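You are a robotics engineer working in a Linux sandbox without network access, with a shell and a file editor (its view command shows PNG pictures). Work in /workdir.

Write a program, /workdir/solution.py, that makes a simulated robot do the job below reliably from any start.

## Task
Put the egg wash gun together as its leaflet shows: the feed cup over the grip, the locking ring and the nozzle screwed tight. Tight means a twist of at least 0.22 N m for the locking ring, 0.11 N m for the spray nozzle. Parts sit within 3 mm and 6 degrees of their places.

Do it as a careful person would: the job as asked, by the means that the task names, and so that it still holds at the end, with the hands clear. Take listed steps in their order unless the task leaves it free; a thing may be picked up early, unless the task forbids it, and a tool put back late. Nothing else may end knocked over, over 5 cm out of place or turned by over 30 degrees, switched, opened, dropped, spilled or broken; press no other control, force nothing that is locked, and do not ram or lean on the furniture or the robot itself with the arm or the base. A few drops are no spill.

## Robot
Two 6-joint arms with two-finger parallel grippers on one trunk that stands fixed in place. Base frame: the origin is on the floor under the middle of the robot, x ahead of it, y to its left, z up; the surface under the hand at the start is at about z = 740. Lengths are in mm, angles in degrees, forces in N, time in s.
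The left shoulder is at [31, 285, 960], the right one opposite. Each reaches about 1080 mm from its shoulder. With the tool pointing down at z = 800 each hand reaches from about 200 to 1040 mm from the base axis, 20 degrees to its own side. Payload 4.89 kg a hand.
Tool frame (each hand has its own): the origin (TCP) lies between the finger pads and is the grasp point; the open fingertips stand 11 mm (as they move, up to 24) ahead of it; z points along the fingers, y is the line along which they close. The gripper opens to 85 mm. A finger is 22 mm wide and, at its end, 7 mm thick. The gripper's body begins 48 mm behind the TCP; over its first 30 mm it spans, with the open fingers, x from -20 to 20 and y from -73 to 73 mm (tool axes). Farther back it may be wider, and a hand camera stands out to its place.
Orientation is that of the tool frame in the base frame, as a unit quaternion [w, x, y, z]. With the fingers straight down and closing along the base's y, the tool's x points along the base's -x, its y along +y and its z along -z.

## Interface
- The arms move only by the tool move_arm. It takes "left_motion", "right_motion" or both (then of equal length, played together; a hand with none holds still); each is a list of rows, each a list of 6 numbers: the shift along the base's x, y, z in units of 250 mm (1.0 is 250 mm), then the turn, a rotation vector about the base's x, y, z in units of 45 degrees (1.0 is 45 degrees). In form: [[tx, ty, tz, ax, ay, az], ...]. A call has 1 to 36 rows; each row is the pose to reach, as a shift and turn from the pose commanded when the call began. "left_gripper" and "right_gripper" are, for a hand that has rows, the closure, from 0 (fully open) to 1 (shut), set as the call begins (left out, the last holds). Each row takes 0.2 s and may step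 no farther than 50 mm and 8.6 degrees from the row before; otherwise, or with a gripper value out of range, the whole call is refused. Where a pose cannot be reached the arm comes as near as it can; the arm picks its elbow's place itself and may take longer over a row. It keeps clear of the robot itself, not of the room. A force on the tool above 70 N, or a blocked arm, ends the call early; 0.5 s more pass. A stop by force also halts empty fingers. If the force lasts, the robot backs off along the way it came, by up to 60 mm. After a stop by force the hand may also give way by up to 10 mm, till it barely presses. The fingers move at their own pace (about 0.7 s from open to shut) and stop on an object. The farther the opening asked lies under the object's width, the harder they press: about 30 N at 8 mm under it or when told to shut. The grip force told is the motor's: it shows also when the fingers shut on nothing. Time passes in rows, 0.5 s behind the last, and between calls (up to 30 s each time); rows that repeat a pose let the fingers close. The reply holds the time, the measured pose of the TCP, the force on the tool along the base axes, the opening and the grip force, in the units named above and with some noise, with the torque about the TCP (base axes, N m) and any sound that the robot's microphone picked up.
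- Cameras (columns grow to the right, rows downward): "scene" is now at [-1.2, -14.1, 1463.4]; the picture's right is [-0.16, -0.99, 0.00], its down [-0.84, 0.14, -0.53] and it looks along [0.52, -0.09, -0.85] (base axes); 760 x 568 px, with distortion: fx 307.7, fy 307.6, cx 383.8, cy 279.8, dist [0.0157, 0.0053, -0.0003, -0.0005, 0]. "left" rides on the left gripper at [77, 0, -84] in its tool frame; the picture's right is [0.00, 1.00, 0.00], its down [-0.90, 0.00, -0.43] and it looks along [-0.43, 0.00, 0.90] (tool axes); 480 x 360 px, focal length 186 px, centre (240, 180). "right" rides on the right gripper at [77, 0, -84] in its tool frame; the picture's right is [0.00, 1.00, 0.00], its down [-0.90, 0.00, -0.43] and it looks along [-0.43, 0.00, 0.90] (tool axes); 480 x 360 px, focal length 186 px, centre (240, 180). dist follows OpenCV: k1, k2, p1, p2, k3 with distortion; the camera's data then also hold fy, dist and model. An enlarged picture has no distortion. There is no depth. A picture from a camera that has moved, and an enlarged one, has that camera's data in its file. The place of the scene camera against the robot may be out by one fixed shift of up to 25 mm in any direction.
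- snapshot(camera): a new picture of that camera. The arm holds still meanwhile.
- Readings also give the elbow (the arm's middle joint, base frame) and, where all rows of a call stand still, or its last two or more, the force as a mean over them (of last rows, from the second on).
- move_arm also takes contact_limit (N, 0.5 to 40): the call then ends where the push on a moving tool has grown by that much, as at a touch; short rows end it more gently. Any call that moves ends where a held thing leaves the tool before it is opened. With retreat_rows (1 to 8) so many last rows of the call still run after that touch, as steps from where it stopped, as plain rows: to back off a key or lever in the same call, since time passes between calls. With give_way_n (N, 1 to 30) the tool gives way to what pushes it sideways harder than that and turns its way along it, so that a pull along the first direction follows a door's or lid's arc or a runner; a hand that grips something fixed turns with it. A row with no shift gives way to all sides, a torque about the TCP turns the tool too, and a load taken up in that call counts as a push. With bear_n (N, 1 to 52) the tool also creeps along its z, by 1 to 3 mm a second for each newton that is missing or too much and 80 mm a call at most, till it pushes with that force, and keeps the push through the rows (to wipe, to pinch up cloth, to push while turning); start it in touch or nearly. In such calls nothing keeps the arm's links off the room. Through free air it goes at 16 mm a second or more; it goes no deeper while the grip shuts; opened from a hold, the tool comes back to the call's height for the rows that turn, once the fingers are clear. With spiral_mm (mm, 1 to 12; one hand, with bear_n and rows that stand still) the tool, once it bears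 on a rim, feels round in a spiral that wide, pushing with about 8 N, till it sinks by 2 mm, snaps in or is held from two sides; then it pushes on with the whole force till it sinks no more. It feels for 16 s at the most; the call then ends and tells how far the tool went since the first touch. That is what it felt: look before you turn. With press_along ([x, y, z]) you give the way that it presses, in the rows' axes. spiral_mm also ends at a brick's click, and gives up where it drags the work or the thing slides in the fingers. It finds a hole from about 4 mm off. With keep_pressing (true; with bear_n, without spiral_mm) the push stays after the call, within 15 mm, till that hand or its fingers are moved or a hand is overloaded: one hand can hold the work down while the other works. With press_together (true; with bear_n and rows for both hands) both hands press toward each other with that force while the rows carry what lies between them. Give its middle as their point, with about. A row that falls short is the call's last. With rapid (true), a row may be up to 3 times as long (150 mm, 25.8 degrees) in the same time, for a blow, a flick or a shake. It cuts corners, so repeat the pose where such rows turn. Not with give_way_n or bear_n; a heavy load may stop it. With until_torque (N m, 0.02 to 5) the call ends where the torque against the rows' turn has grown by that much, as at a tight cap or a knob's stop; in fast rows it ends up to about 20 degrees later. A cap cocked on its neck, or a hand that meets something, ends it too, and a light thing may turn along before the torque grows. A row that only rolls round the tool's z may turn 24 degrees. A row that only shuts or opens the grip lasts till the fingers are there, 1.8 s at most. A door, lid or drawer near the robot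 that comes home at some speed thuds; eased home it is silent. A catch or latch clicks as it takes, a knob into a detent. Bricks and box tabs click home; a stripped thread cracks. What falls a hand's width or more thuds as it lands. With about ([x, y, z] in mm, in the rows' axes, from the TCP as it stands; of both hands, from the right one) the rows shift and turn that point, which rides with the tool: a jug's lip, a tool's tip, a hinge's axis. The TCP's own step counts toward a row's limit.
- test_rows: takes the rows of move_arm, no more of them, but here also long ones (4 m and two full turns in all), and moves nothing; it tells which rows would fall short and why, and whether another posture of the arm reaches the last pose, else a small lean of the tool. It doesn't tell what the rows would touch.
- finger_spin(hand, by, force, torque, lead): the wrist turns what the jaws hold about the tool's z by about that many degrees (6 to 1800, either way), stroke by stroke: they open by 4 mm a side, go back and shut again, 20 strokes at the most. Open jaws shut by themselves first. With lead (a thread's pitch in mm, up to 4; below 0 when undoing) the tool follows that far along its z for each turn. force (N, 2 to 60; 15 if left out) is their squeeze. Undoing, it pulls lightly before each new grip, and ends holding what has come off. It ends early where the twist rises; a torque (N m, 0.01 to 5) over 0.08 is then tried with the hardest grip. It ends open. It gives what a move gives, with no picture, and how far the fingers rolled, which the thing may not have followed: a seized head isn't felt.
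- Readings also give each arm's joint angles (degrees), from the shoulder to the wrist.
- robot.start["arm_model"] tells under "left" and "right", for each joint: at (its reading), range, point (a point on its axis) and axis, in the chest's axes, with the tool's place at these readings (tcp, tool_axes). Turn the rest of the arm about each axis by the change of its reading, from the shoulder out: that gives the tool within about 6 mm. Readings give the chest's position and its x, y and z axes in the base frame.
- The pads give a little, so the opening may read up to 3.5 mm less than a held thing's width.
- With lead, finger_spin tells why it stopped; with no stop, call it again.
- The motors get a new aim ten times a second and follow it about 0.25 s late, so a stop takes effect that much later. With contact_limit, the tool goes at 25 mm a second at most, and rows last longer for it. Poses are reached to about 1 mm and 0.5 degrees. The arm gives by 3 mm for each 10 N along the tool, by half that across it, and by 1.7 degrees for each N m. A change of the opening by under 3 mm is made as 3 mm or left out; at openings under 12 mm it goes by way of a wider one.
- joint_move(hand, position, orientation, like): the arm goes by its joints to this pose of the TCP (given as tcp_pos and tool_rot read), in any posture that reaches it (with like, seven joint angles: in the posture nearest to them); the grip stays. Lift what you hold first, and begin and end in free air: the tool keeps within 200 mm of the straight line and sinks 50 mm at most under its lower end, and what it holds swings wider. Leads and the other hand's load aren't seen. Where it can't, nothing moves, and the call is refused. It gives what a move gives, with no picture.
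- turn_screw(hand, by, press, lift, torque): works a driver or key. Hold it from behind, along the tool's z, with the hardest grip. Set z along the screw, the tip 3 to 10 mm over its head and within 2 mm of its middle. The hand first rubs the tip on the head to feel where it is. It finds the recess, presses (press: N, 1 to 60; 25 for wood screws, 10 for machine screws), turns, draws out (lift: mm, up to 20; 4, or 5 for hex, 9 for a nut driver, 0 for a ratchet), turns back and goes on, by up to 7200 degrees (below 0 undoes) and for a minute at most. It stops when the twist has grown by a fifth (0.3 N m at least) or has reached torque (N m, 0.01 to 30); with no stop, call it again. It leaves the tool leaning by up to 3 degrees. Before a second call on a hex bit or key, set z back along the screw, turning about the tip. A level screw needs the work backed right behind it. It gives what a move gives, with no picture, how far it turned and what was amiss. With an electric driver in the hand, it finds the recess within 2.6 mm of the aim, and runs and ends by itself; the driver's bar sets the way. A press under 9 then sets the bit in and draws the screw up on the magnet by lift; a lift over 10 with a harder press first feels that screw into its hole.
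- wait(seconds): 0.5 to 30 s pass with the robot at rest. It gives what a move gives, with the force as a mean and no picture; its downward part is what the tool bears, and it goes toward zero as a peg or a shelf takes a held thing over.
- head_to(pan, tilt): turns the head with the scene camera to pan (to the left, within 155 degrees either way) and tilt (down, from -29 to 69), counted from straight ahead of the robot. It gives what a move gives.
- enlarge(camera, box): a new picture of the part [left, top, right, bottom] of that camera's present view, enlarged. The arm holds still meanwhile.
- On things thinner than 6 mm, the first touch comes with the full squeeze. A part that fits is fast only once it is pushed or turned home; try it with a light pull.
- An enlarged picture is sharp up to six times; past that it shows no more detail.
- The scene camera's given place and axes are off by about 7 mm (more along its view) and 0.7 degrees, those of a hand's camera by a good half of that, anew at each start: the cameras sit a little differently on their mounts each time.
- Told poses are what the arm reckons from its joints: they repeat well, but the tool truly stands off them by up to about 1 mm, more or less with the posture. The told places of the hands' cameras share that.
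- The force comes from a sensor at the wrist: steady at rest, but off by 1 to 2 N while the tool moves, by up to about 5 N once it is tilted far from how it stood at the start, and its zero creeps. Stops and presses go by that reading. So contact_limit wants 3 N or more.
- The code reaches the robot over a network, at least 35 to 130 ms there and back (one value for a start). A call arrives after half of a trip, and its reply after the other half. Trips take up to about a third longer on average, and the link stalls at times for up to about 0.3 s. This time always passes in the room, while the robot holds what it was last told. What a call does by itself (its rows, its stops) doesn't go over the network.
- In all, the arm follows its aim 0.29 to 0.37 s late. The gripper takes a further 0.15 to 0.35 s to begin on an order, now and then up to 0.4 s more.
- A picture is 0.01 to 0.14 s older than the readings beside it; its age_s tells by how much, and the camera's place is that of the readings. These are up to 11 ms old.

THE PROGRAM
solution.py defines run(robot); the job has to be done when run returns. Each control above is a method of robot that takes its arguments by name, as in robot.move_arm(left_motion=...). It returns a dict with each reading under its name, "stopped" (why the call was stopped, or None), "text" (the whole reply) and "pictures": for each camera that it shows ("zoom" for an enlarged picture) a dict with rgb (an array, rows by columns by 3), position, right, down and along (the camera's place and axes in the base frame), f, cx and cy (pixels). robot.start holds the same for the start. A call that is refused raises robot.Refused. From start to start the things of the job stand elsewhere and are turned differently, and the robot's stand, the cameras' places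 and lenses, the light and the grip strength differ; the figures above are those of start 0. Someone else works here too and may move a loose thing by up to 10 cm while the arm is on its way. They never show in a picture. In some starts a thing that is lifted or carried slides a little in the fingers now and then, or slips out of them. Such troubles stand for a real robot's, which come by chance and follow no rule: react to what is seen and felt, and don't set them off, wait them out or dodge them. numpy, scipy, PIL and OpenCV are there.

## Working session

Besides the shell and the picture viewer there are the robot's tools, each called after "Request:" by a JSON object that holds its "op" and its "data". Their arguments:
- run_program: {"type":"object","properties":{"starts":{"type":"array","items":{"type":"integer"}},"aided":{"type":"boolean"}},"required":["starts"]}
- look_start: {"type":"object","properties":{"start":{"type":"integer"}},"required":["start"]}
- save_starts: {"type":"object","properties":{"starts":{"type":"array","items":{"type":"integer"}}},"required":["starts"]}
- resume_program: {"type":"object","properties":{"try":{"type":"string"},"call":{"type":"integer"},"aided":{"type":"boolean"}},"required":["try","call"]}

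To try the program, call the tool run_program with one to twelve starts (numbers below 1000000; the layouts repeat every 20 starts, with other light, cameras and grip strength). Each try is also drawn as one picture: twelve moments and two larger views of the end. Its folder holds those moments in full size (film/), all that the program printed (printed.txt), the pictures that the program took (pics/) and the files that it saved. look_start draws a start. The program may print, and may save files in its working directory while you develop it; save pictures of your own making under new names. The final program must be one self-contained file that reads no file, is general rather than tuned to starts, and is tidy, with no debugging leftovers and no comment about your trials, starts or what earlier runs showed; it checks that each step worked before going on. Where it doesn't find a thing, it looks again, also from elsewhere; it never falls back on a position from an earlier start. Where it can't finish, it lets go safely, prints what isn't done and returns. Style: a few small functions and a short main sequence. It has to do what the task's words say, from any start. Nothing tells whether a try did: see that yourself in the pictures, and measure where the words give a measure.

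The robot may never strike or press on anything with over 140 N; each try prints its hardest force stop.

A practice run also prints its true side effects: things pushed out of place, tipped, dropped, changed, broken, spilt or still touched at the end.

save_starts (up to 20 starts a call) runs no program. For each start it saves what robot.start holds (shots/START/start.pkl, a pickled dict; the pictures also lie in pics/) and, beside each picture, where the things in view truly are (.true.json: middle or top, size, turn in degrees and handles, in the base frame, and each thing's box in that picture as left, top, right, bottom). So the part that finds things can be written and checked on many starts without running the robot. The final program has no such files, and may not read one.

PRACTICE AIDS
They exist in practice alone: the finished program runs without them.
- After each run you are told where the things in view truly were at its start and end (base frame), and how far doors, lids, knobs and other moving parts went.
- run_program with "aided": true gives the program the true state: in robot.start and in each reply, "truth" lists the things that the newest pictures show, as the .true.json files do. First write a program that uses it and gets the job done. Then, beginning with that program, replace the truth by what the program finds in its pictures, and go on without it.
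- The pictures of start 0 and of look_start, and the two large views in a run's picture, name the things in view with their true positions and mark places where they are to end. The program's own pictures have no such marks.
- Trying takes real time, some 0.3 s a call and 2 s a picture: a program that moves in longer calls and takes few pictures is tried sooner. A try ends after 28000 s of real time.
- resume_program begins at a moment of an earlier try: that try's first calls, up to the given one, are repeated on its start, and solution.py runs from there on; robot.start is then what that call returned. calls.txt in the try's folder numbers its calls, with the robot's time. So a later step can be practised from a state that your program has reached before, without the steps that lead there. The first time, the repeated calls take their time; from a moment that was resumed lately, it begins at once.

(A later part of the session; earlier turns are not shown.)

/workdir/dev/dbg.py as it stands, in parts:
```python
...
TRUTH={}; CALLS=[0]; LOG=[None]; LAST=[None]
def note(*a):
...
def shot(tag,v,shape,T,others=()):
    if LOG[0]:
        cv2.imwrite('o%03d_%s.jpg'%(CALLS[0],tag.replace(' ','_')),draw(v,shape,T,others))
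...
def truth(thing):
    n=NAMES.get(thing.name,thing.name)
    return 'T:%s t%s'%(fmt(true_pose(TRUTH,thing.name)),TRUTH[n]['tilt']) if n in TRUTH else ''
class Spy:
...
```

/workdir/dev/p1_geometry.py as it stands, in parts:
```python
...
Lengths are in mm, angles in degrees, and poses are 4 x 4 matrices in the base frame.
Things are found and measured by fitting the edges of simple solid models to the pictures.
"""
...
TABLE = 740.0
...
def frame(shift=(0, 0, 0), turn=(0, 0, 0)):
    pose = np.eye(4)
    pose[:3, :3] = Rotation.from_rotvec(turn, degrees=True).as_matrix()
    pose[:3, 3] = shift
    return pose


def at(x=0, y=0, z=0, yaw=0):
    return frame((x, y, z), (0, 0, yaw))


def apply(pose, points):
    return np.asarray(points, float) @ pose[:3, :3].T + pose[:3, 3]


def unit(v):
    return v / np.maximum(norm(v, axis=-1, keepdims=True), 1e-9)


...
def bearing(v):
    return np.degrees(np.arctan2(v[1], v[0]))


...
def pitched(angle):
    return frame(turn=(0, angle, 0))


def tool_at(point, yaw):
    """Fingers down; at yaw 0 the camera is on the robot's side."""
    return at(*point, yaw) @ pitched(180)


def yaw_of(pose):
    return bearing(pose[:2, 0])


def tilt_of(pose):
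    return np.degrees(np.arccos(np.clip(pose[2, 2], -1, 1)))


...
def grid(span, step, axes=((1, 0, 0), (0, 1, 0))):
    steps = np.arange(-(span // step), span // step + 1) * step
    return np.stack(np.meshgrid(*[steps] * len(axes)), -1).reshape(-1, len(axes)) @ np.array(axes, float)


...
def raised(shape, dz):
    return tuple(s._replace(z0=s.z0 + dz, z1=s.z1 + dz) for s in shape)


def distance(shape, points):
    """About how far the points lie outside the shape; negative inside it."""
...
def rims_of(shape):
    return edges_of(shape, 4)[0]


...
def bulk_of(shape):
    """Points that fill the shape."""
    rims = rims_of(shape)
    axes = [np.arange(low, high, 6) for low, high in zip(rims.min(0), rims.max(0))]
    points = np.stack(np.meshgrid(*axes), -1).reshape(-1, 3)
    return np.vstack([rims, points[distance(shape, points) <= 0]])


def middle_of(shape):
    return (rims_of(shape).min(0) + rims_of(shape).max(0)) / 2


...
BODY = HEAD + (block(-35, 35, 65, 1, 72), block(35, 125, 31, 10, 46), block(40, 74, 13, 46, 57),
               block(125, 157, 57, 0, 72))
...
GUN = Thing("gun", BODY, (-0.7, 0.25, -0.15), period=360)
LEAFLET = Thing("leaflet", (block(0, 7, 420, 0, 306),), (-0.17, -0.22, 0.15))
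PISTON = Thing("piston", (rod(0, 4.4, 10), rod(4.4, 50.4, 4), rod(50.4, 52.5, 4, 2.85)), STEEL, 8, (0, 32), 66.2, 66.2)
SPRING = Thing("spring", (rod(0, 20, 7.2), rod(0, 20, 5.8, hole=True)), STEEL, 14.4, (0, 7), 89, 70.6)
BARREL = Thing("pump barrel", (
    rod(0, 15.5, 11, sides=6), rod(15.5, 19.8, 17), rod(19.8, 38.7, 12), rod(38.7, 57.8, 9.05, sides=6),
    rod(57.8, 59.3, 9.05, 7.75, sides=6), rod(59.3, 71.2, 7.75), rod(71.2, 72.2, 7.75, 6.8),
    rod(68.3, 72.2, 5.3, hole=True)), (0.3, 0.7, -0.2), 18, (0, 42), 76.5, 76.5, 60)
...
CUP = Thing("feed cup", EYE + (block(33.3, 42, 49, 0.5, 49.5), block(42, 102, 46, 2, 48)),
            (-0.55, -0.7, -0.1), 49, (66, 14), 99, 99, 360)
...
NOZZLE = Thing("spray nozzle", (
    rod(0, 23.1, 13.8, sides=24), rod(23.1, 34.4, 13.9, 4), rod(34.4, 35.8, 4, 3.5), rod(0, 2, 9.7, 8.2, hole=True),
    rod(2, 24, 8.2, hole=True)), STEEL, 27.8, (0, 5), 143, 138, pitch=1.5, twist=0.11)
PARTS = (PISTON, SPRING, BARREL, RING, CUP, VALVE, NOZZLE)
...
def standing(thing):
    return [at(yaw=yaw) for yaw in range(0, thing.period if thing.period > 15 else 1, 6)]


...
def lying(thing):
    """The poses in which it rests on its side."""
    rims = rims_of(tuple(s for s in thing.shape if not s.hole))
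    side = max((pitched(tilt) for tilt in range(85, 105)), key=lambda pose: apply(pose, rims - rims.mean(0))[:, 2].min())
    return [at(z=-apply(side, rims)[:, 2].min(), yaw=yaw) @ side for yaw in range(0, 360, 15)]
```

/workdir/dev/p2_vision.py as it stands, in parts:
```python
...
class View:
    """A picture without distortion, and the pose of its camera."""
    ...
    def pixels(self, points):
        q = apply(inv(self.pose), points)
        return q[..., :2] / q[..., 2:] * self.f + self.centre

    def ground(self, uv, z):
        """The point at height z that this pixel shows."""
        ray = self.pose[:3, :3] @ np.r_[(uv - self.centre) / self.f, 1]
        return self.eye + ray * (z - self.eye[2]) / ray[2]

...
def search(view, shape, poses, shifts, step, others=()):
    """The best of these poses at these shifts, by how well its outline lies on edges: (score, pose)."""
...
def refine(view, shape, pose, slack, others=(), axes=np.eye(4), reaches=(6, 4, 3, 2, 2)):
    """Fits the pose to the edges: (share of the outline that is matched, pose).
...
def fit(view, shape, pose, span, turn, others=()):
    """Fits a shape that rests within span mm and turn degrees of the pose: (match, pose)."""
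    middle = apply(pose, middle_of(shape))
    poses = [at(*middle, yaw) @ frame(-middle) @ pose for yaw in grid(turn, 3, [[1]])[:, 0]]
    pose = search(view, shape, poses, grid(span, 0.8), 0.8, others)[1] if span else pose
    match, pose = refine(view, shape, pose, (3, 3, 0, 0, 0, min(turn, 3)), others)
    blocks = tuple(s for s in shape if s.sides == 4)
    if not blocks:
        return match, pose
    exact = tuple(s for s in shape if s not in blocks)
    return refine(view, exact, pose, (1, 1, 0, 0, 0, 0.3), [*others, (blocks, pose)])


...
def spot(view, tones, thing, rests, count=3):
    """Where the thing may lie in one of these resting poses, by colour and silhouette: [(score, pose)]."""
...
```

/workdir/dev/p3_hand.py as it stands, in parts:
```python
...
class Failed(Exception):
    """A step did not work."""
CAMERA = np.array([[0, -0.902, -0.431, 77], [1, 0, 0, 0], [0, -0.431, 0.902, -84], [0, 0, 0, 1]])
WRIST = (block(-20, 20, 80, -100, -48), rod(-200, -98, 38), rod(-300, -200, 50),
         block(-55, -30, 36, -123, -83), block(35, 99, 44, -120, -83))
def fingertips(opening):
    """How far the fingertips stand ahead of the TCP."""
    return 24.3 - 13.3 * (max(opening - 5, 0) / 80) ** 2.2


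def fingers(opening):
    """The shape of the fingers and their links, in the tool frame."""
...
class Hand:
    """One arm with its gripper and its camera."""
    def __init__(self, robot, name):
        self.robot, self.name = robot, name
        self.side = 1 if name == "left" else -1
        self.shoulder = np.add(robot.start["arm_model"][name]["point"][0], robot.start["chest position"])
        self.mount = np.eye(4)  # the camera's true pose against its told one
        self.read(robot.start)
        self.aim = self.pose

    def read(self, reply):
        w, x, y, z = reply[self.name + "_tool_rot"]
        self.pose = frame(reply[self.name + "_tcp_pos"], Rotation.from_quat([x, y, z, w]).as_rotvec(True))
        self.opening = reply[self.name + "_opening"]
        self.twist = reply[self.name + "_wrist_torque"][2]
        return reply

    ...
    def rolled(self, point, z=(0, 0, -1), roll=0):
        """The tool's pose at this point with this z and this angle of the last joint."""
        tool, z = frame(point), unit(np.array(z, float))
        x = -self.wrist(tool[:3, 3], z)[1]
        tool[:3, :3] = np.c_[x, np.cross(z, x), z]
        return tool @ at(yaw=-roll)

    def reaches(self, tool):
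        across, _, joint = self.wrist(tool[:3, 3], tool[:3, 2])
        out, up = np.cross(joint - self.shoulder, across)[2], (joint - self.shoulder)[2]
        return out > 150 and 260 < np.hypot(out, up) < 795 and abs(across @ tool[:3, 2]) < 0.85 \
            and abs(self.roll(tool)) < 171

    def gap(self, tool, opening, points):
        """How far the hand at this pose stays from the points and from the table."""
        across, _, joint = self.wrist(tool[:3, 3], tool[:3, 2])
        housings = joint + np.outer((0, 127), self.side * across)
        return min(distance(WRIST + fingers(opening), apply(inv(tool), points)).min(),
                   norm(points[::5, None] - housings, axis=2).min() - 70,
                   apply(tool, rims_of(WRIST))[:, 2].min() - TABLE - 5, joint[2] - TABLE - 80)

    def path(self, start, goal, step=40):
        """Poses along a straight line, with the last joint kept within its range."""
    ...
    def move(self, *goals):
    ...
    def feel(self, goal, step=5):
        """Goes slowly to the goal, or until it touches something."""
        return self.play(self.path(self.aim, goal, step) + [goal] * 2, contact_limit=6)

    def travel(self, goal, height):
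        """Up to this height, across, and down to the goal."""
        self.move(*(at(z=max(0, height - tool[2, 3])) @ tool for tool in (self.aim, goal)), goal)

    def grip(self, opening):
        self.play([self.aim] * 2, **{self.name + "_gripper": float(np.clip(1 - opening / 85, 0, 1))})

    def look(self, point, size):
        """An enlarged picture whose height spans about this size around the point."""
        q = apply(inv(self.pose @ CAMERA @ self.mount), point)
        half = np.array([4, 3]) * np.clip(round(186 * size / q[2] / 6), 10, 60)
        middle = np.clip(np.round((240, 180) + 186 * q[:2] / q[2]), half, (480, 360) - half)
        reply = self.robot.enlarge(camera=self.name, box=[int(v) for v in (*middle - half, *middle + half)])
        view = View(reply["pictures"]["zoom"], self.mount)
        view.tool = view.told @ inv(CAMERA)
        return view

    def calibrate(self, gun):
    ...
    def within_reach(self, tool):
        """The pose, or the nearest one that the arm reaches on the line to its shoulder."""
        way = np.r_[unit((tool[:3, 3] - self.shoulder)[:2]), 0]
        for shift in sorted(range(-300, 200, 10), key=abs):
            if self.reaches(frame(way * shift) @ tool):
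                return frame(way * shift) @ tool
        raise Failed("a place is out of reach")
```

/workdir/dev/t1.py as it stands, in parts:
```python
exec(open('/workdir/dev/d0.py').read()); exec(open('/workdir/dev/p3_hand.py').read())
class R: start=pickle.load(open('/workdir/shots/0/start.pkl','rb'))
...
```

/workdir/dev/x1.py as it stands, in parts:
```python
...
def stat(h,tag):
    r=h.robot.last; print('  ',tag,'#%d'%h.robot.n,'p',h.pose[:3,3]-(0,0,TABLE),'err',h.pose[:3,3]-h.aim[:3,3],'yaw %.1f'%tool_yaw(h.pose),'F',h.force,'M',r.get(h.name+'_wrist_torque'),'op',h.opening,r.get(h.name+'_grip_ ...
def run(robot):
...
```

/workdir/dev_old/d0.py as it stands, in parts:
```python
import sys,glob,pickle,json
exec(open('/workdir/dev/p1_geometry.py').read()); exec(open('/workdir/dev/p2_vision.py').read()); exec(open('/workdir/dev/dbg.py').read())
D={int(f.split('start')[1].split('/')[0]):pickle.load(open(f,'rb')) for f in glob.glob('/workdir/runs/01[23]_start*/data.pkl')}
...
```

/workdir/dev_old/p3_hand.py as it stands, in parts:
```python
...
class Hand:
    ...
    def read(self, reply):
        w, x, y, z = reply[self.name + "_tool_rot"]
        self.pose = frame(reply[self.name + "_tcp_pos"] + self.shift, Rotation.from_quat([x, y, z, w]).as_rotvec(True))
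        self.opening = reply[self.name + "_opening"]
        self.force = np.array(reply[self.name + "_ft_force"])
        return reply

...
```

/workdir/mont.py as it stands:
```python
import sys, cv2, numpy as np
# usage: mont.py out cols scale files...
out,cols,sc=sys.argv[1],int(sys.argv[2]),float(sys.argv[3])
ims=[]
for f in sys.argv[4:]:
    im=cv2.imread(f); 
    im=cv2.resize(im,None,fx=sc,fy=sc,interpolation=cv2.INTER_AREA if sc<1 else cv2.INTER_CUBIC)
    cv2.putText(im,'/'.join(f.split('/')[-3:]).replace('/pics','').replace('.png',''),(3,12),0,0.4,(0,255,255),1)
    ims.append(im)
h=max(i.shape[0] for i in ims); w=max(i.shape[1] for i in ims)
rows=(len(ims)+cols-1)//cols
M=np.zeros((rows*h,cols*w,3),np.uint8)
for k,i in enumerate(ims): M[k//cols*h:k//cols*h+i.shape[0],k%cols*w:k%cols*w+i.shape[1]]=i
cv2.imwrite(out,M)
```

View /workdir/m.png

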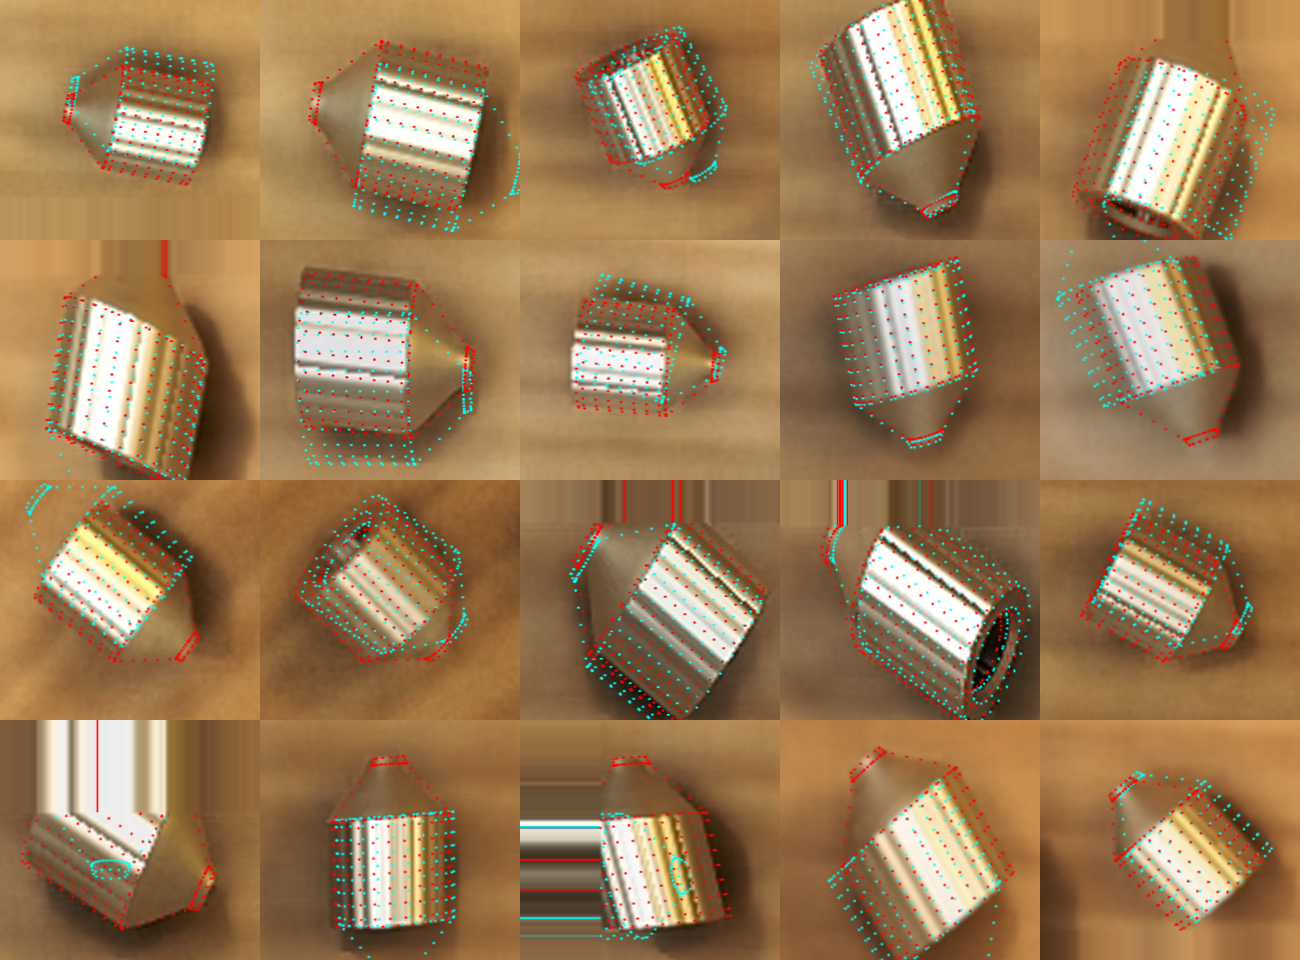

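```bash
cd /workdir; python3 - <<'E'
s=open('dev/p1_geometry.py').read()
s=s.replace("STEEL, 27.8, (0, 5), 143, 138","STEEL, 27.8, (0, 12), 143, 138")
s=s.replace('''def middle_of(shape):''','''def top_of(shape):
    return max(s.z1 for s in shape)


def middle_of(shape):''')
s=s.replace('''def tool_at(point''','''def spun(pose, point, yaw):
    """The pose turned about the upright through the point."""
    return at(*point, yaw) @ frame(-point) @ pose


def tool_at(point''')
open('dev/p1_geometry.py','w').write(s)
s=open('dev/p2_vision.py').read()
s=s.replace('''    middle = apply(pose, middle_of(shape))
    poses = [at(*middle, yaw) @ frame(-middle) @ pose for yaw in grid(turn, 3, [[1]])[:, 0]]
    pose = search(view, shape, poses, grid(span, 0.8), 0.8, others)[1] if span else pose
    match, pose = refine(view, shape, pose, (3, 3, 0, 0, 0, min(turn, 3)), others)
''','''    step, turn_step = max(0.8, span / 12), max(3, turn / 12)
    poses = [spun(pose, apply(pose, middle_of(shape)), yaw) for yaw in grid(turn, turn_step, [[1]])[:, 0]]
    pose = search(view, shape, poses, grid(span, step), step, others)[1]
    match, pose = refine(view, shape, pose, (3, 3, 0, 0, 0, min(turn, turn_step)), others)
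''').replace('''    return refine(view, exact, pose, (1, 1, 0, 0, 0, 0.3), [*others, (blocks, pose)])''','''    return match, refine(view, exact, pose, (1, 1, 0, 0, 0, 0.3), [*others, (blocks, pose)])[1]''')
s=s.replace("count=3","count=4")
open('dev/p2_vision.py','w').write(s)
s=open('dev/p3_hand.py').read()
s=s.replace('''        self.read(robot.start)
''','''        self.load, self.held = None, None  # the part in the fingers, and its pose in the tool frame
        self.read(robot.start)
''')
s=s.replace('''        view.tool = view.told @ inv(CAMERA)
''','''        view.tool = view.told @ inv(CAMERA)
        view.hand = [(fingers(self.opening), view.tool)]
''')
s=s.replace('''        return min(distance(WRIST + fingers(opening), apply(inv(tool), points)).min(),
''','''        return min(distance(WRIST + fingers(opening), apply(inv(tool), points)).min(),
                   distance(self.load.shape, apply(inv(tool @ self.held), points)).min() if self.load else np.inf,
''')
open('dev/p3_hand.py','w').write(s)
E
cat > dev/p4_bench.py <<'E'


# ---------------------------------------------------------------- finding things

HIGH = 320  # over the table; from here on the hand clears everything
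RASTER = [(x, y, TABLE) for y, xs in ((300, 1), (100, -1), (-100, 1), (-300, -1)) for x in (280, 440, 600, 760)[::xs]]


class Bench:
    """The two hands, and what is known of the things on the table."""

    def __init__(self, robot):
        self.robot = robot
        self.hands = Hand(robot, "left"), Hand(robot, "right")
        self.places = {}  # the poses of the things on the table
        self.built = []  # the parts on the gun

    def shape_of(self, thing):
        if thing is not GUN or not self.built:
            return thing.shape
        whole = sum((raised(part.shape, part.seat) for part in self.built), BODY)
        return tuple(s for s in whole if not s.hole)

    def known(self, *but):
        return [(self.shape_of(thing), pose) for thing, pose in self.places.items() if thing not in but]

    def cloud(self, *but):
        return np.vstack([apply(pose, bulk_of(shape)) for shape, pose in self.known(*but)] + [(0, 0, 0)])

    def park(self, hand):
        rest = tool_at((330, hand.side * 620, TABLE + HIGH + 40), 0)
        hand.travel(rest, rest[2, 3])

    def go(self, hand, goal):
        """Takes the hand over everything to the goal, or to as low over it as there is room."""
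        self.park(self.hands[hand is self.hands[0]])
        cloud = self.cloud()

        def lowest(poses_at, least):
            heights = np.arange(least, TABLE + HIGH + 40, 20)
            return next((z for z in heights if all(hand.gap(p, hand.opening, cloud) > 12 for p in poses_at(z))),
                        max(least, TABLE + HIGH + 40))

        goal = lifted(goal, lowest(lambda z: [lifted(goal, z)], goal[2, 3]))
        least = max(TABLE + top_of(self.shape_of(GUN)) + 50, goal[2, 3], hand.aim[2, 3])
        hand.travel(goal, lowest(lambda z: hand.path(lifted(hand.aim, z), lifted(goal, z)), least))

    def view(self, point, size, height=HIGH, yaw=None, hand=None):
        """A picture of the point from above."""
        hand, over = hand or self.hands[int(point[1] < 0)], (*point[:2], TABLE + height)
        roll = 0 if yaw is None else np.clip(hand.roll(tool_at(over, yaw)), -160, 160)
        self.go(hand, hand.within_reach(hand.rolled(over, roll=roll)))
        return hand.look(point, size)

    def survey(self):
        """Finds the leaflet and the gun, calibrates the hands' cameras, and finds the parts."""
        for hand in self.hands:
            self.park(hand)
        for pan, tilt in ((0, 48), (15, 42), (-15, 54)):
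            self.robot.head_to(pan=pan, tilt=tilt)
            box = [0, 0, *self.robot.start["pictures"]["scene"]["rgb"].shape[1::-1]]
            view = View(self.robot.enlarge(camera="scene", box=box)["pictures"]["zoom"])
            leaflet = find_leaflet(view)
            if leaflet is not None:
                self.places[LEAFLET] = leaflet
                break
        guns = spot(view, view.tones(600, self.known()), GUN, standing(GUN))
        if guns:
            self.places[GUN] = max(guns, key=lambda fit: fit[0])[1]
        note("scene leaflet", leaflet, truth(LEAFLET), "gun", self.places.get(GUN))  # dev
        for hand in self.hands:
            attempt(lambda: self.calibrate(hand))
        self.sweep(PARTS)

    def calibrate(self, hand):
        self.find(GUN)
        self.view(self.places[GUN][:3, 3], 300, hand=hand)
        hand.calibrate(self.places[GUN])

    def find(self, thing):
        """Looks for the thing where it last was, then around there, then everywhere."""
        last = self.places.pop(thing, None)
        if last is not None and (thing is GUN or not self.confirm(thing, last)):
            self.sweep([thing], [apply(last, middle_of(thing.shape))], 380)
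        if thing not in self.places:
            self.sweep([thing])
        if thing not in self.places:
            raise Failed(f"the {thing.name} was not found")

    def sweep(self, things, points=RASTER, size=260):
        """Looks for the things around these points."""
        candidates = []
        for point in points:
            view = self.view(point, size)
            tones = view.tones(200, self.known() + view.hand)
            for thing in things:
                for rests in (lying(thing),) if thing is NOZZLE else (standing(thing),):
                    candidates += [(score, thing, pose) for score, pose in spot(view, tones, thing, rests)]
        tried = []
        for score, thing, pose in sorted(candidates, key=lambda c: -c[0]):
            middle = apply(pose, middle_of(thing.shape))
            taken = any(distance(shape, apply(inv(place), middle)) < 8 for shape, place in self.known())
            again = any(other is thing and norm(point - middle) < 5 for other, point in tried)
            if thing not in self.places and score > 0.12 and not taken and not again and len(tried) < 25:
                tried.append((thing, middle))
                note("candidate", thing, score)  # dev
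                self.confirm(thing, pose)

    def confirm(self, thing, pose):
        """Takes a close look whether the thing is at about this pose, and notes where it is."""
        shape = BODY if thing is GUN and BARREL not in self.built else self.shape_of(thing)
        size, lies = np.ptp(rims_of(shape), axis=0).max() + 50, tilt_of(pose) > 45

        def look(pose, span, turn, yaw=None):
            view = self.view(apply(pose, middle_of(shape)), size, max(150, size), yaw)
            match, pose = fit(view, shape, pose, span, turn, self.known() + view.hand)
            note("confirm", thing, match, pose, truth(thing)); shot("confirm " + thing.name, view, shape, pose); keep("confirm", thing, view, pose)  # dev
            return match, pose

        match, pose = look(pose, 14, 90 if lies else 15 * (thing.period > 15) + 15 * (thing is BARREL))
        if lies and match > 0.3:
            ends = (spun(pose, apply(pose, middle_of(shape)), yaw) for yaw in (0, 180))
            match, pose = max((look(end, 10, 12, bearing(end[:2, 2])) for end in ends), key=lambda fit: fit[0])
        if match > 0.45:
            self.places[thing] = pose
        return thing in self.places


def lifted(pose, height):
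    return at(z=max(0, height - pose[2, 3])) @ pose


def find_leaflet(view):
    """The pose of the leaflet in the head camera's picture, or None."""
    found = spot(view, view.tones(1200), LEAFLET, [at(yaw=yaw) @ pitched(30) for yaw in range(-60, 70, 4)])
    score, pose = max(found, key=lambda fit: fit[0], default=(0, None))
    note("leaflet", score)  # dev
    if score < 0.45:
        return None
    middle = apply(pose, middle_of(LEAFLET.shape))
    poses = [frame(unit(view.eye - middle) * depth) @ spun(pose, middle, yaw)
             for yaw in range(-10, 11, 2) for depth in range(-30, 31, 15)]
    pose = search(view, LEAFLET.shape, poses, grid(28, 4), 5)[1]
    pose = refine(view, LEAFLET.shape, pose, (20, 20, 20, 0, 0, 5))[1]
    return frame(view.ground(view.pixels(pose[:3, 3]), TABLE) - pose[:3, 3]) @ pose


def attempt(step, tries=3):
    for left in reversed(range(tries)):
        try:
            return step()
        except Failed as error:
            note("FAILED", error)  # dev
            if not left:
                raise
E
cat > dev/p5_job.py <<'E'


# ---------------------------------------------------------------- putting parts on

def grasps(part, pose):
    """The poses of the tool in the frame of a part that stands or lies at this pose."""
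    tip = fingertips(part.width)
    if tilt_of(pose) < 45:
        yaws = {CUP: [0], BARREL: range(30, 360, 60)}.get(part, range(0, 360, 15))
        return [tool_at((part.hold[0], 0, part.hold[1] + tip), yaw) for yaw in yaws]
    down = bearing(pose[2, :2] * -1)
    return [at(z=14, yaw=down) @ pitched(180 - lean) @ at(z=8 - tip, yaw=flip) for lean in (60, 75, 90) for flip in (0, 180)]


def plan(bench, part):
    """The hand, the grasp and the part's yaw on the gun that leave most room."""
    pose, gun = bench.places[part], bench.places[GUN]
    others, around, on_gun = bench.cloud(part), bench.cloud(part, GUN), apply(gun, bulk_of(bench.shape_of(GUN)))
    best = (-np.inf, None)
    for hand in bench.hands:
        def merit(tool, gap):
            if not hand.reaches(tool) or not hand.reaches(at(z=100) @ tool):
                return -np.inf
            room = gap(tool)
            return -np.inf if room < 3 else min(room, 25) - abs(hand.roll(tool)) / 30 + hand.side * tool[1, 3] / 100

        def put_gap(tool):
            return min(hand.gap(tool, part.width + 14, around), 4 * hand.gap(tool, part.width + 14, on_gun))

        picks = [(merit(pose @ grasp, lambda tool: hand.gap(tool, part.width + 20, others)), grasp) for grasp in grasps(part, pose)]
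        for pick, grasp in sorted(picks, key=lambda p: -p[0])[:6 if tilt_of(pose) > 45 else 1]:
            for yaw in range(0, 360, part.period):
                total = pick + merit(gun @ at(z=part.loose, yaw=yaw) @ grasp, put_gap)
                if total > best[0]:
                    best = (total, (hand, grasp, yaw))
    note("plan", part, best[0], best[1] and best[1][0].name)  # dev
    if best[1] is None:
        raise Failed(f"no hand can take the {part.name} to the gun")
    return best[1]


def pick(bench, hand, part, grasp):
    hand.grip(part.width + 20)
    pose = bench.places[part]
    bench.go(hand, at(z=75) @ pose @ grasp)
    view = hand.look(apply(pose, middle_of(part.shape)), np.ptp(rims_of(part.shape), axis=0).max() + 25)
    match, pose = fit(view, part.shape, pose, 3, 3 * (part.period > 15 or tilt_of(pose) > 45), bench.known(part) + view.hand)
    note("hover", part, match, pose, truth(part)); shot("hover", view, part.shape, pose); keep("hover", part, view, pose)  # dev
    if match < 0.4:
        raise Failed(f"the {part.name} was no longer there")
    hand.move(at(z=75) @ pose @ grasp)
    if hand.feel(pose @ grasp):
        raise Failed(f"the fingers met something on their way to the {part.name}")
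    hand.grip(part.width - (4 if part is SPRING else 9))
    note("gripped", hand.opening, LAST[0][hand.name + "_grip_force"], hand.pose, "aim", hand.aim)  # dev
    hand.load, hand.held = part, inv(hand.pose) @ pose
    hand.held[1, 3] = 0
    del bench.places[part]
    check_load(hand)
    hand.move(at(z=60) @ hand.aim)
    check_load(hand)


def check_load(hand):
    """Makes sure that the part is in the fingers, and measures how it has slid."""
    part = hand.load
    if abs(hand.opening - part.width + 1) > 2.6:
        raise Failed(f"the {part.name} is not in the fingers")
    shape = part.shape
    view = hand.look(apply(hand.pose @ hand.held, middle_of(shape)), np.ptp(rims_of(shape), axis=0).max() + 25)
    match, pose = refine(view, shape, view.tool @ hand.held, (2, 1, 2, 0, 3, 0), view.hand, view.tool)
    note("load", part, match, hand.opening, inv(view.tool) @ pose @ inv(hand.held), "exp", view.tool @ hand.held, truth(part)); shot("load", view, shape, pose, view.hand); keep("load", part, view, view.tool @ hand.held)  # dev


def measure_gun(bench, hand):
    gun = bench.places[GUN]
    shape = bench.shape_of(GUN) if BARREL in bench.built else BODY
    view = hand.look(apply(gun, (20, 0, 90)), 130)
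    hidden = view.hand + ([(hand.load.shape, view.tool @ hand.held)] if hand.load else [])
    match, gun = fit(view, shape, gun, 8, 9, hidden)
    note("gun", match, gun, truth(GUN)); shot("gun", view, shape, gun, hidden); keep("gun", GUN, view, gun)  # dev
    if match < 0.35:
        raise Failed("the gun was no longer there")
    bench.places[GUN] = gun
    return view


def put(bench, hand, part, yaw):
    def tool(height):
        return bench.places[GUN] @ at(z=height, yaw=yaw) @ inv(hand.held)

    top = top_of(bench.shape_of(GUN))
    aside = tool(top + 35)
    bench.go(hand, frame(aside[:3, :3] @ (-25, 40, 0) * (1, 1, 0)) @ aside)
    check_load(hand)
    measure_gun(bench, hand)
    hand.move(tool(top + 35), tool(top + 4))
    stopped = hand.feel(tool(part.loose - (0 if part is SPRING else 4)))
    height = (hand.pose @ hand.held)[2, 3] - TABLE
    note("down", stopped, height, "want", part.loose, LAST[0][hand.name + "_ft_force"])  # dev
    check_load(hand)
    release(hand)


def release(hand):
    hand.grip(hand.opening + 15)
    hand.load = None
    hand.move(at(z=70) @ hand.aim)


def height_on_gun(bench, hand, part):
    """How high the part sits on the gun."""
    view = measure_gun(bench, hand)
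    gun, hidden = bench.places[GUN], view.hand
    hidden = hidden + ([(BODY, gun)] if part in (PISTON, SPRING, BARREL) else [])
    pose = search(view, part.shape, [gun @ at(z=part.seat)], grid(14, 0.5, [(0, 0, 1)]) + (0, 0, 10), 0.8, hidden)[1]
    match, pose = refine(view, part.shape, pose, (0.3, 0.3, 2, 0, 0, 2 * (part.period > 15)), hidden)
    note("sits", part, match, pose[2, 3] - TABLE, pose, truth(part)); shot("sits", view, part.shape, pose, hidden)  # dev
    return pose[2, 3] - TABLE


def screw(bench, hand, part):
    point = apply(bench.places[GUN], (0, 0, part.loose + part.hold[1] + fingertips(part.width)))
    hand.grip(part.width + 14)
    bench.go(hand, at(z=70) @ hand.rolled(point))
    hand.feel(hand.rolled(point))
    for _ in range(3):
        reply = hand.read(bench.robot.finger_spin(hand=hand.name, by=1200, force=25, torque=0.7 * part.twist, lead=part.pitch))
        hand.aim = hand.pose
        note("spin", reply["text"].split("\n")[0], hand.pose, hand.opening, hand.roll(hand.pose))  # dev
        if "twist" in reply["text"].split("\n")[0]:
            break
    hand.move(hand.rolled(hand.aim[:3, 3], roll=0))
    rest = hand.twist
    hand.grip(part.width - 9)
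    for _ in range(30):
        hand.move(hand.aim @ at(yaw=2))
        note("twist", hand.twist - rest, yaw_of(hand.pose), LAST[0][hand.name + "_ft_force"])  # dev
        if hand.twist - rest > 1.35 * part.twist:
            break
    release(hand)


def run(robot):
    robot = Spy(robot)  # dev
    bench = Bench(robot)
    try:
        bench.survey()
        for part in PARTS:
            bench.find(part)
            hand, grasp, yaw = plan(bench, part)
            pick(bench, hand, part, grasp)
            put(bench, hand, part, yaw)
            height_on_gun(bench, hand, part)
            if part.twist:
                screw(bench, hand, part)
                height_on_gun(bench, hand, part)
            bench.built.append(part)
    except Failed as error:
        print("Not done:", error)
    for hand in bench.hands:
        bench.park(hand)
    note("end", *(truth(t) for t in (GUN,) + PARTS))  # dev
E
cat >> dev/dbg.py <<'E'
def keep(tag,thing,v,pose):
    if LOG[0]:
        d=dict(v.__dict__,image=None,hand=[(tuple(map(tuple,s)),p) for s,p in v.hand])
        pickle.dump((tag,thing.name,d,pose,dict(TRUTH)),open('k%03d_%s.pkl'%(CALLS[0],tag),'wb'))
E
cat > build.sh <<'E'
cd /workdir/dev
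cat p1_geometry.py p2_vision.py p3_hand.py p4_bench.py p5_job.py dbg.py > ../solution.py
cd ..; python3 -c "import solution"
E
sh build.sh; grep -h -i "spin\|twist" runs/008_start0/printed.txt runs/01[01]_start0/printed.txt | head -8 | cut -c1-300
```

```text
      #116 finger_spin None ['fingers rolled: 720.0', 'strokes: 5']
      #118 finger_spin the twist at the wrist rose to the torque asked for ['fingers rolled: 361.0', 'strokes: 5', 'stopped: the twist at the wrist rose to the torque asked for']
      #120 finger_spin the twist at the wrist rose to the torque asked for ['fingers rolled: 0.0', 'strokes: 2', 'stopped: the twist at the wrist rose to the torque asked for']
```

```bash
cd /workdir; sed -i 's/if "twist" in reply\["text"\].split("\\n")\[0\]:/if reply["stopped"]:/; s/note("spin", reply\["text"\].split("\\n")\[0\], /note("spin", /' dev/p5_job.py; grep -n 'reply\[' dev/p5_job.py; sh build.sh
```

```text
131:        if reply["stopped"]:
```

Request:
{"op": "run_program", "data": {"starts": [60,61], "aided": true}}

```text
start 60: the program ran to its end; ended at 625 s after 331 calls; force stops 0; side effects: none; picture: runs/016_start60/film.png
truly, at the start (base frame, mm): spray gun body middle [525.0, -2.0, 786.0], turned -35.0 degrees; gun piston middle [364.0, 196.0, 766.0], turned -56.0 degrees; piston spring middle [545.0, -281.0, 750.0], turned -166.0 degrees; pump barrel middle [380.0, -41.0, 776.0], turned -70.0 degrees; feed cup middle [302.0, -53.0, 765.0], turned 84.0 degrees; swirl valve middle [408.0, 223.0, 748.0], turned 9.0 degrees; locking ring middle [484.0, -165.0, 751.0], turned -179.0 degrees; spray nozzle middle [392.0, 114.0, 754.0], turned -101.0 degrees; cube tin middle [615.0, -610.0, 767.0], turned -90.0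 degrees; cube tin middle [715.0, -610.0, 767.0], turned -90.0 degrees; leaflet middle [801.0, -113.0, 873.0], turned -82.0 degrees; cube tin middle [615.0, -702.0, 767.0], turned -90.0 degrees
truly, at the end (base frame, mm): spray gun body middle [525.0, -2.0, 786.0], turned -35.0 degrees; gun piston middle [476.0, 33.0, 832.0], turned -96.0 degrees; piston spring middle [476.0, 33.0, 821.0], turned -129.0 degrees; pump barrel middle [476.0, 33.0, 853.0], turned -36.0 degrees; feed cup middle [302.0, -53.0, 765.0], turned 84.0 degrees; swirl valve middle [408.0, 223.0, 748.0], turned 9.0 degrees; locking ring middle [484.0, -165.0, 751.0], turned -179.0 degrees; spray nozzle middle [392.0, 114.0, 754.0], turned -101.0 degrees; cube tin middle [615.0, -610.0, 767.0], turned -90.0 degrees; cube tin middle [615.0, -702.0, 767.0], turned -90.0 degrees
Not done: the gun was no longer there

start 61: the program ran to its end; ended at 356 s after 166 calls; force stops 0; side effects: none; picture: runs/016_start61/film.png
truly, at the start (base frame, mm): spray gun body middle [521.0, -51.0, 786.0], turned 10.0 degrees; gun piston middle [354.0, 16.0, 766.0], turned -113.0 degrees; piston spring middle [613.0, 77.0, 750.0], turned 24.0 degrees; pump barrel middle [564.0, 165.0, 776.0], turned 26.0 degrees; feed cup middle [429.0, -250.0, 765.0], turned 10.0 degrees; swirl valve middle [378.0, 216.0, 748.0], turned -27.0 degrees; locking ring middle [413.0, 108.0, 751.0], turned -115.0 degrees; spray nozzle middle [533.0, 104.0, 754.0], turned 22.0 degrees; cube tin middle [615.0, -510.0, 767.0], turned -90.0 degrees; cube tin middle [715.0, -510.0, 767.0], turned -90.0 degrees; leaflet middle [788.0, -9.0, 873.0], turned -86.0 degrees; cube tin middle [615.0, -602.0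, 767.0], turned -90.0 degrees; cube tin middle [715.0, -602.0, 767.0], turned -90.0 degrees
truly, at the end (base frame, mm): spray gun body middle [521.0, -51.0, 786.0], turned 10.0 degrees; gun piston middle [354.0, 16.0, 766.0], turned -113.0 degrees; piston spring middle [613.0, 77.0, 750.0], turned 24.0 degrees; pump barrel middle [564.0, 165.0, 776.0], turned 26.0 degrees; feed cup middle [429.0, -250.0, 765.0], turned 10.0 degrees; swirl valve middle [378.0, 216.0, 748.0], turned -27.0 degrees; locking ring middle [413.0, 108.0, 751.0], turned -115.0 degrees; spray nozzle middle [533.0, 104.0, 754.0], turned 22.0 degrees; frozen plain dough roll middle [595.0, -725.0, 764.0], turned -90.0 degrees; cube tin middle [615.0, -602.0, 767.0], turned -90.0 degrees
Not done: the arm fell short
```

```bash
cd /workdir; cat > lg.sh <<'E'
# usage: lg.sh rundir [from-line]
grep -v " cal " runs/$1/log.txt | tail -n +${2:-1} | sed -E 's/ +/ /g; s/\[ /[/g; s/ \]/]/g; s/\[-?0\. -?0\. /[/g; s/\. / /g' | cut -c1-${3:-190}
E
sh lg.sh 016_start60; sh lg.sh 016_start61 | tail -12
```

```text
#4 leaflet 0.64
#4 scene leaflet [748.81 -124.77 740.] [-2.37 29.94 8.83] T:[705.93 -126.36 740.] [-2.09 29.95 7.82] t0 gun [500.12 36.75 740.] [-36.]
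#7 candidate gun 0.44
#12 confirm gun 0.36 [476 33.94 740.] [-35.31] T:[475.85 32.41 740.] [-35.] t0
#47 candidate gun 0.53
#51 confirm gun 0.55 [479.26 34.34 740.] [-36.3] T:[475.85 32.41 740.] [-35.] t0
#69 mount [-4.18 1.25 -0.48 0.46 0.87 -0.71 477.11 33.12] 0.30
#73 candidate gun 0.64
#75 confirm gun 0.38 [476.47 33.83 740.] [-35.36] T:[475.85 32.41 740.] [-35.] t0
#75 candidate gun 0.24
#77 confirm gun 0.19 [716.36 -97.84 740.] [-82.07] T:[475.85 32.41 740.] [-35.] t0
#111 candidate gun 0.54
#113 confirm gun 0.40 [476.52 33.84 740.] [-35.3] T:[475.85 32.41 740.] [-35.] t0
#113 candidate gun 0.53
#118 confirm gun 0.52 [477.58 32.98 740.] [-35.26] T:[475.85 32.41 740.] [-35.] t0
#139 mount [-3.12 0.3 -5.85 -0.24 0.14 -0.02 476.8 33.25] 0.22
#174 candidate locking ring 0.84
#176 confirm locking ring 0.72 [484.18 -165.21 740.] [0.] T:[484 -165 740.] [-179.] t0
#176 candidate pump barrel 0.74
#178 confirm pump barrel 0.71 [380.99 -40.14 740.] [-9.31] T:[380 -41 740.] [-70.] t0
#178 candidate spring 0.65
#180 confirm spring 0.48 [545.93 -280.79 740.] [0.] T:[545 -281 740.] [-166.] t0
#180 candidate piston 0.60
#183 confirm piston 0.89 [365.18 196.31 740.] [0.] T:[364 196 740.] [-56.] t0
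#183 candidate feed cup 0.59
#187 confirm feed cup 0.52 [297.8 -96.61 740.] [84.47] T:[297.33 -97.46 740.] [84.] t0
#187 candidate spray nozzle 0.52
#192 confirm spray nozzle 0.40 [391.42 109.2 753.9] [-60.8 74.3 60.8] T:[395.43 131.67 754.] [77.3 63.72 -77.3] t90
#194 confirm spray nozzle 0.26 [391.76 108.22 753.9] [-61.98 73.66 61.98] T:[395.43 131.67 754.] [77.3 63.72 -77.3] t90
#197 confirm spray nozzle 0.20 [401.08 137.64 753.9] [77.35 63.69 -77.35] T:[395.43 131.67 754.] [77.3 63.72 -77.3] t90
#197 candidate spray nozzle 0.41
#202 confirm spray nozzle 0.14 [744.51 -300.1 753.9] [69.42 69.19 -69.42] T:[395.43 131.67 754.] [77.3 63.72 -77.3] t90
#202 candidate spray nozzle 0.37
#207 confirm spray nozzle 0.21 [688.29 83.15 753.9] [64.99 71.93 -64.99] T:[395.43 131.67 754.] [77.3 63.72 -77.3] t90
#207 candidate spray nozzle 0.34
#212 confirm spray nozzle 0.28 [721.46 -147.05 753.9] [-75.89 64.77 75.89] T:[395.43 131.67 754.] [77.3 63.72 -77.3] t90
#212 candidate spray nozzle 0.32
#214 confirm spray nozzle 0.20 [734.75 -238.14 753.9] [-77.87 63.3 77.87] T:[395.43 131.67 754.] [77.3 63.72 -77.3] t90
#214 candidate spray nozzle 0.32
#216 confirm spray nozzle 0.27 [714.24 -99.79 753.9] [62.94 73.12 -62.94] T:[395.43 131.67 754.] [77.3 63.72 -77.3] t90
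#216 candidate spray nozzle 0.31
#220 confirm spray nozzle 0.17 [214.48 436.5 753.9] [126.96 0.7 -126.96] T:[395.43 131.67 754.] [77.3 63.72 -77.3] t90
#220 candidate spray nozzle 0.31
#222 confirm spray nozzle 0.42 [396.38 131.53 753.9] [76.91 64.02 -76.91] T:[395.43 131.67 754.] [77.3 63.72 -77.3] t90
#224 confirm spray nozzle 0.47 [396.62 131.43 753.9] [77.08 63.89 -77.08] T:[395.43 131.67 754.] [77.3 63.72 -77.3] t90
#227 confirm spray nozzle 0.18 [397.87 105.87 753.9] [-61.92 73.69 61.92] T:[395.43 131.67 754.] [77.3 63.72 -77.3] t90
#227 candidate swirl valve 0.28
#229 confirm swirl valve 0.97 [409.03 223.88 740.] [0.] T:[408 223 740.] [9.] t0
#231 confirm piston 0.88 [365.01 196.4 740.] [0.] T:[364 196 740.] [-56.] t0
#231 plan piston 51.58 left
#234 hover piston 0.84 [364.88 196.77 740.] [0.] T:[364 196 740.] [-56.] t0
#237 gripped 8.10 28.50 [365.1 196.2 796.8] [0.18 -179.89 0.18] aim [364.88 196.77 796.29] [0 180 0.]
#238 load piston 0.61 8.10 [0.7 0.54 -0.12] [-0 -0.47 -0.] exp [364.87 195.72 741.08] [-0.08 -0.06 -0.05] T:[364 196 740.] [-56.] t0
#240 load piston 0.69 8.10 [0.36 0.54 0.34] [-0 -0.42 0.] exp [364.75 196 800.88] [-0.05 -0.05 -0.03] T:[364 196 800.] [-56.] t0
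#242 load piston 0.70 8.10 [0.53 0.44 0.19] [0 -0.49 0.] exp [520.79 50.63 867.72] [0.1 0.03 -35.43] T:[520 50 867.] [-91.] t0
#243 gun 0.42 [477.37 33 740.] [-33.07] T:[475.85 32.41 740.] [-35.] t0
#245 move_arm stopped in row 6 (left hand): the force on the tool changed by as much as was asked; the commanded pose now lies on the row's line, as far along as the tool got ["stopped in ro
#245 down stopped in row 6 (left hand): the force on the tool changed by as much as was asked; the commanded pose now lies on the row's line, as far along as the tool got 74.90 want 66.20 [0
#246 load piston 0.56 8.10 [0.03 0.49 0.65] [0 -0.15 -0.] exp [477.07 32.64 816.38] [0.04 0.16 -33.27] T:[476 32 815.] [-94.] t1
#249 gun 0.49 [477.19 33.3 740.] [-34.29] T:[475.85 32.41 740.] [-35.] t0
#249 sits piston 0.88 66.23 [477.2 33.32 806.23] [-34.29] T:[476 33 806.] [-96.] t0
#253 confirm spring 0.43 [546.12 -280.82 740.] [0.] T:[545 -281 740.] [-166.] t0
#289 candidate spring 0.60
#291 confirm spring 0.53 [545.97 -280.79 740.] [0.] T:[545 -281 740.] [-166.] t0
#291 plan spring 46.34 right
#294 hover spring 0.58 [545.96 -280.66 740.] [0.] T:[545 -281 740.] [-166.] t0
#297 gripped 14.90 16.20 [545.5 -281.1 771.2] [0.18 179.77 -0.36] aim [545.96 -280.66 771.18] [0 180 0.]
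#298 load spring 0.47 14.90 [0.71 0.04 -0.7] [0 -0.09 0.] exp [546.9 -280.55 739.94] [-0.07 -0.04 -0.07] T:[545 -281 740.] [-166.] t0
#300 load spring 0.45 14.90 [0.41 0.02 -0.24] [0 -0.24 -0.] exp [546.97 -280.66 799.7] [-0.08 -0.02 -0.05] T:[545 -281 800.] [-166.] t0
#302 load spring 0.51 14.90 [0.35 0.04 -0.08] [-0 -0.09 -0.] exp [470.31 80.45 893.67] [-0.29 -0.02 40.5] T:[469 79 894.] [-125.] t0
#303 gun 0.40 [476.52 33.23 740.] [-34.2] T:[475.85 32.41 740.] [-35.] t0
#305 down None 88.60 want 89 [-0.2, -0.6, -0.5]
#306 load spring 0.49 14.90 [0.37 0.05 -0.73] [0 0.92 0.] exp [477.14 33.77 828.59] [-0.29 -0.04 40.51] T:[475 33 829.] [-125.] t0
#309 gun 0.41 [476.69 33.23 740.] [-35.91] T:[475.85 32.41 740.] [-35.] t0
#309 sits spring 0.76 68.71 [476.67 33.23 808.71] [-35.91] T:[476 33 811.] [-129.] t0
#311 confirm pump barrel 0.76 [380.92 -40.17 740.] [-9.42] T:[380 -41 740.] [-70.] t0
#311 plan pump barrel 47.02 right
#314 hover pump barrel 0.64 [380.96 -40.27 740.] [-9.11] T:[380 -41 740.] [-70.] t0
#317 gripped 18.10 26.90 [380.8 -40 806.1] [-32.19 176.98 0.] aim [380.96 -40.27 806.06] [-32.63 177.02 0.]
#318 load pump barrel 0.55 18.10 [-1.03 0.08 2.09] [-0 1.16 -0.] exp [381.52 -39.51 740.12] [-0.15 -0 -9.18] T:[380 -40 740.] [-70.] t0
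#320 load pump barrel 0.58 18.10 [-1.28 0.07 1.84] [0 1.36 -0.] exp [381.16 -39.61 800.19] [-0.16 0.02 -9.17] T:[380 -41 800.] [-70.] t0
#322 load pump barrel 0.68 18.10 [-0.18 0.05 1.35] [-0 0.1 -0.] exp [459.58 77.48 892.94] [-0.18 0.08 24.04] T:[458 76 893.] [-36.] t0
#323 gun 0.44 [476.65 33.26 740.] [-35.63] T:[475.85 32.41 740.] [-35.] t0
#325 move_arm stopped in row 12 (right hand): the force on the tool changed by as much as was asked; the commanded pose now lies on the row's line, as far along as the tool got ["stopped in 
#325 down stopped in row 12 (right hand): the force on the tool changed by as much as was asked; the commanded pose now lies on the row's line, as far along as the tool got 76.50 want 76.50 
#326 load pump barrel 0.75 18.10 [0.33 0 0.7] [0 0.22 0.] exp [477.28 33.63 816.3] [-0.17 0.05 24.02] T:[476 33 817.] [-36.] t0
#329 gun 0.35 [476.87 33.35 740.] [-35.23] T:[475.85 32.41 740.] [-35.] t0
#331 end T:[475.85 32.41 740.] [-35.] t0 T:[476 33 806.] [-96.] t0 T:[476 33 811.] [-129.] t0 T:[476 33 817.] [-36.] t0 T:[484 -165 740.] [-179.] t0 T:[297.33 -97.46 740.] [84.] t0 T:[408 22
#147 candidate spray nozzle 0.23
#149 confirm spray nozzle 0.18 [699.7 48.61 753.9] [68.97 69.48 -68.97] T:[516.31 97.26 754.] [-17.26 88.79 17.26] t90
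#149 candidate spray nozzle 0.23
#154 confirm spray nozzle 0.22 [175.62 -263.53 753.9] [-69.19 69.34 69.19] T:[516.31 97.26 754.] [-17.26 88.79 17.26] t90
#154 candidate spray nozzle 0.21
#156 confirm spray nozzle 0.20 [741.09 -211.19 753.9] [127.06 0.48 -127.06] T:[516.31 97.26 754.] [-17.26 88.79 17.26] t90
#156 candidate spray nozzle 0.21
#160 confirm spray nozzle 0.07 [374.65 175.57 753.9] [-65.45 71.66 65.45] T:[516.31 97.26 754.] [-17.26 88.79 17.26] t90
#160 candidate spray nozzle 0.21
#162 confirm spray nozzle 0.22 [696.77 33.99 753.9] [-65.42 71.68 65.42] T:[516.31 97.26 754.] [-17.26 88.79 17.26] t90
#162 candidate spray nozzle 0.21
#166 end T:[461.91 -61.42 740.] [10.] t0 T:[354 16 740.] [-113.] t0 T:[613 77 740.] [24.] t0 T:[564 165 740.] [26.] t0 T:[413 108 740.] [-115.] t0 T:[384.98 -257.76 740.] [10.] t0 T:[378 216
```

```bash
cd /workdir/runs/016_start60; python3 ../../mont.py ../../m.png 4 0.75 o012* o051* o180* o187* o192* o222* o224* o227* o243* o303* o309_sits* o318* o329* o298* o238* o253*
```

```text
(no output)
```

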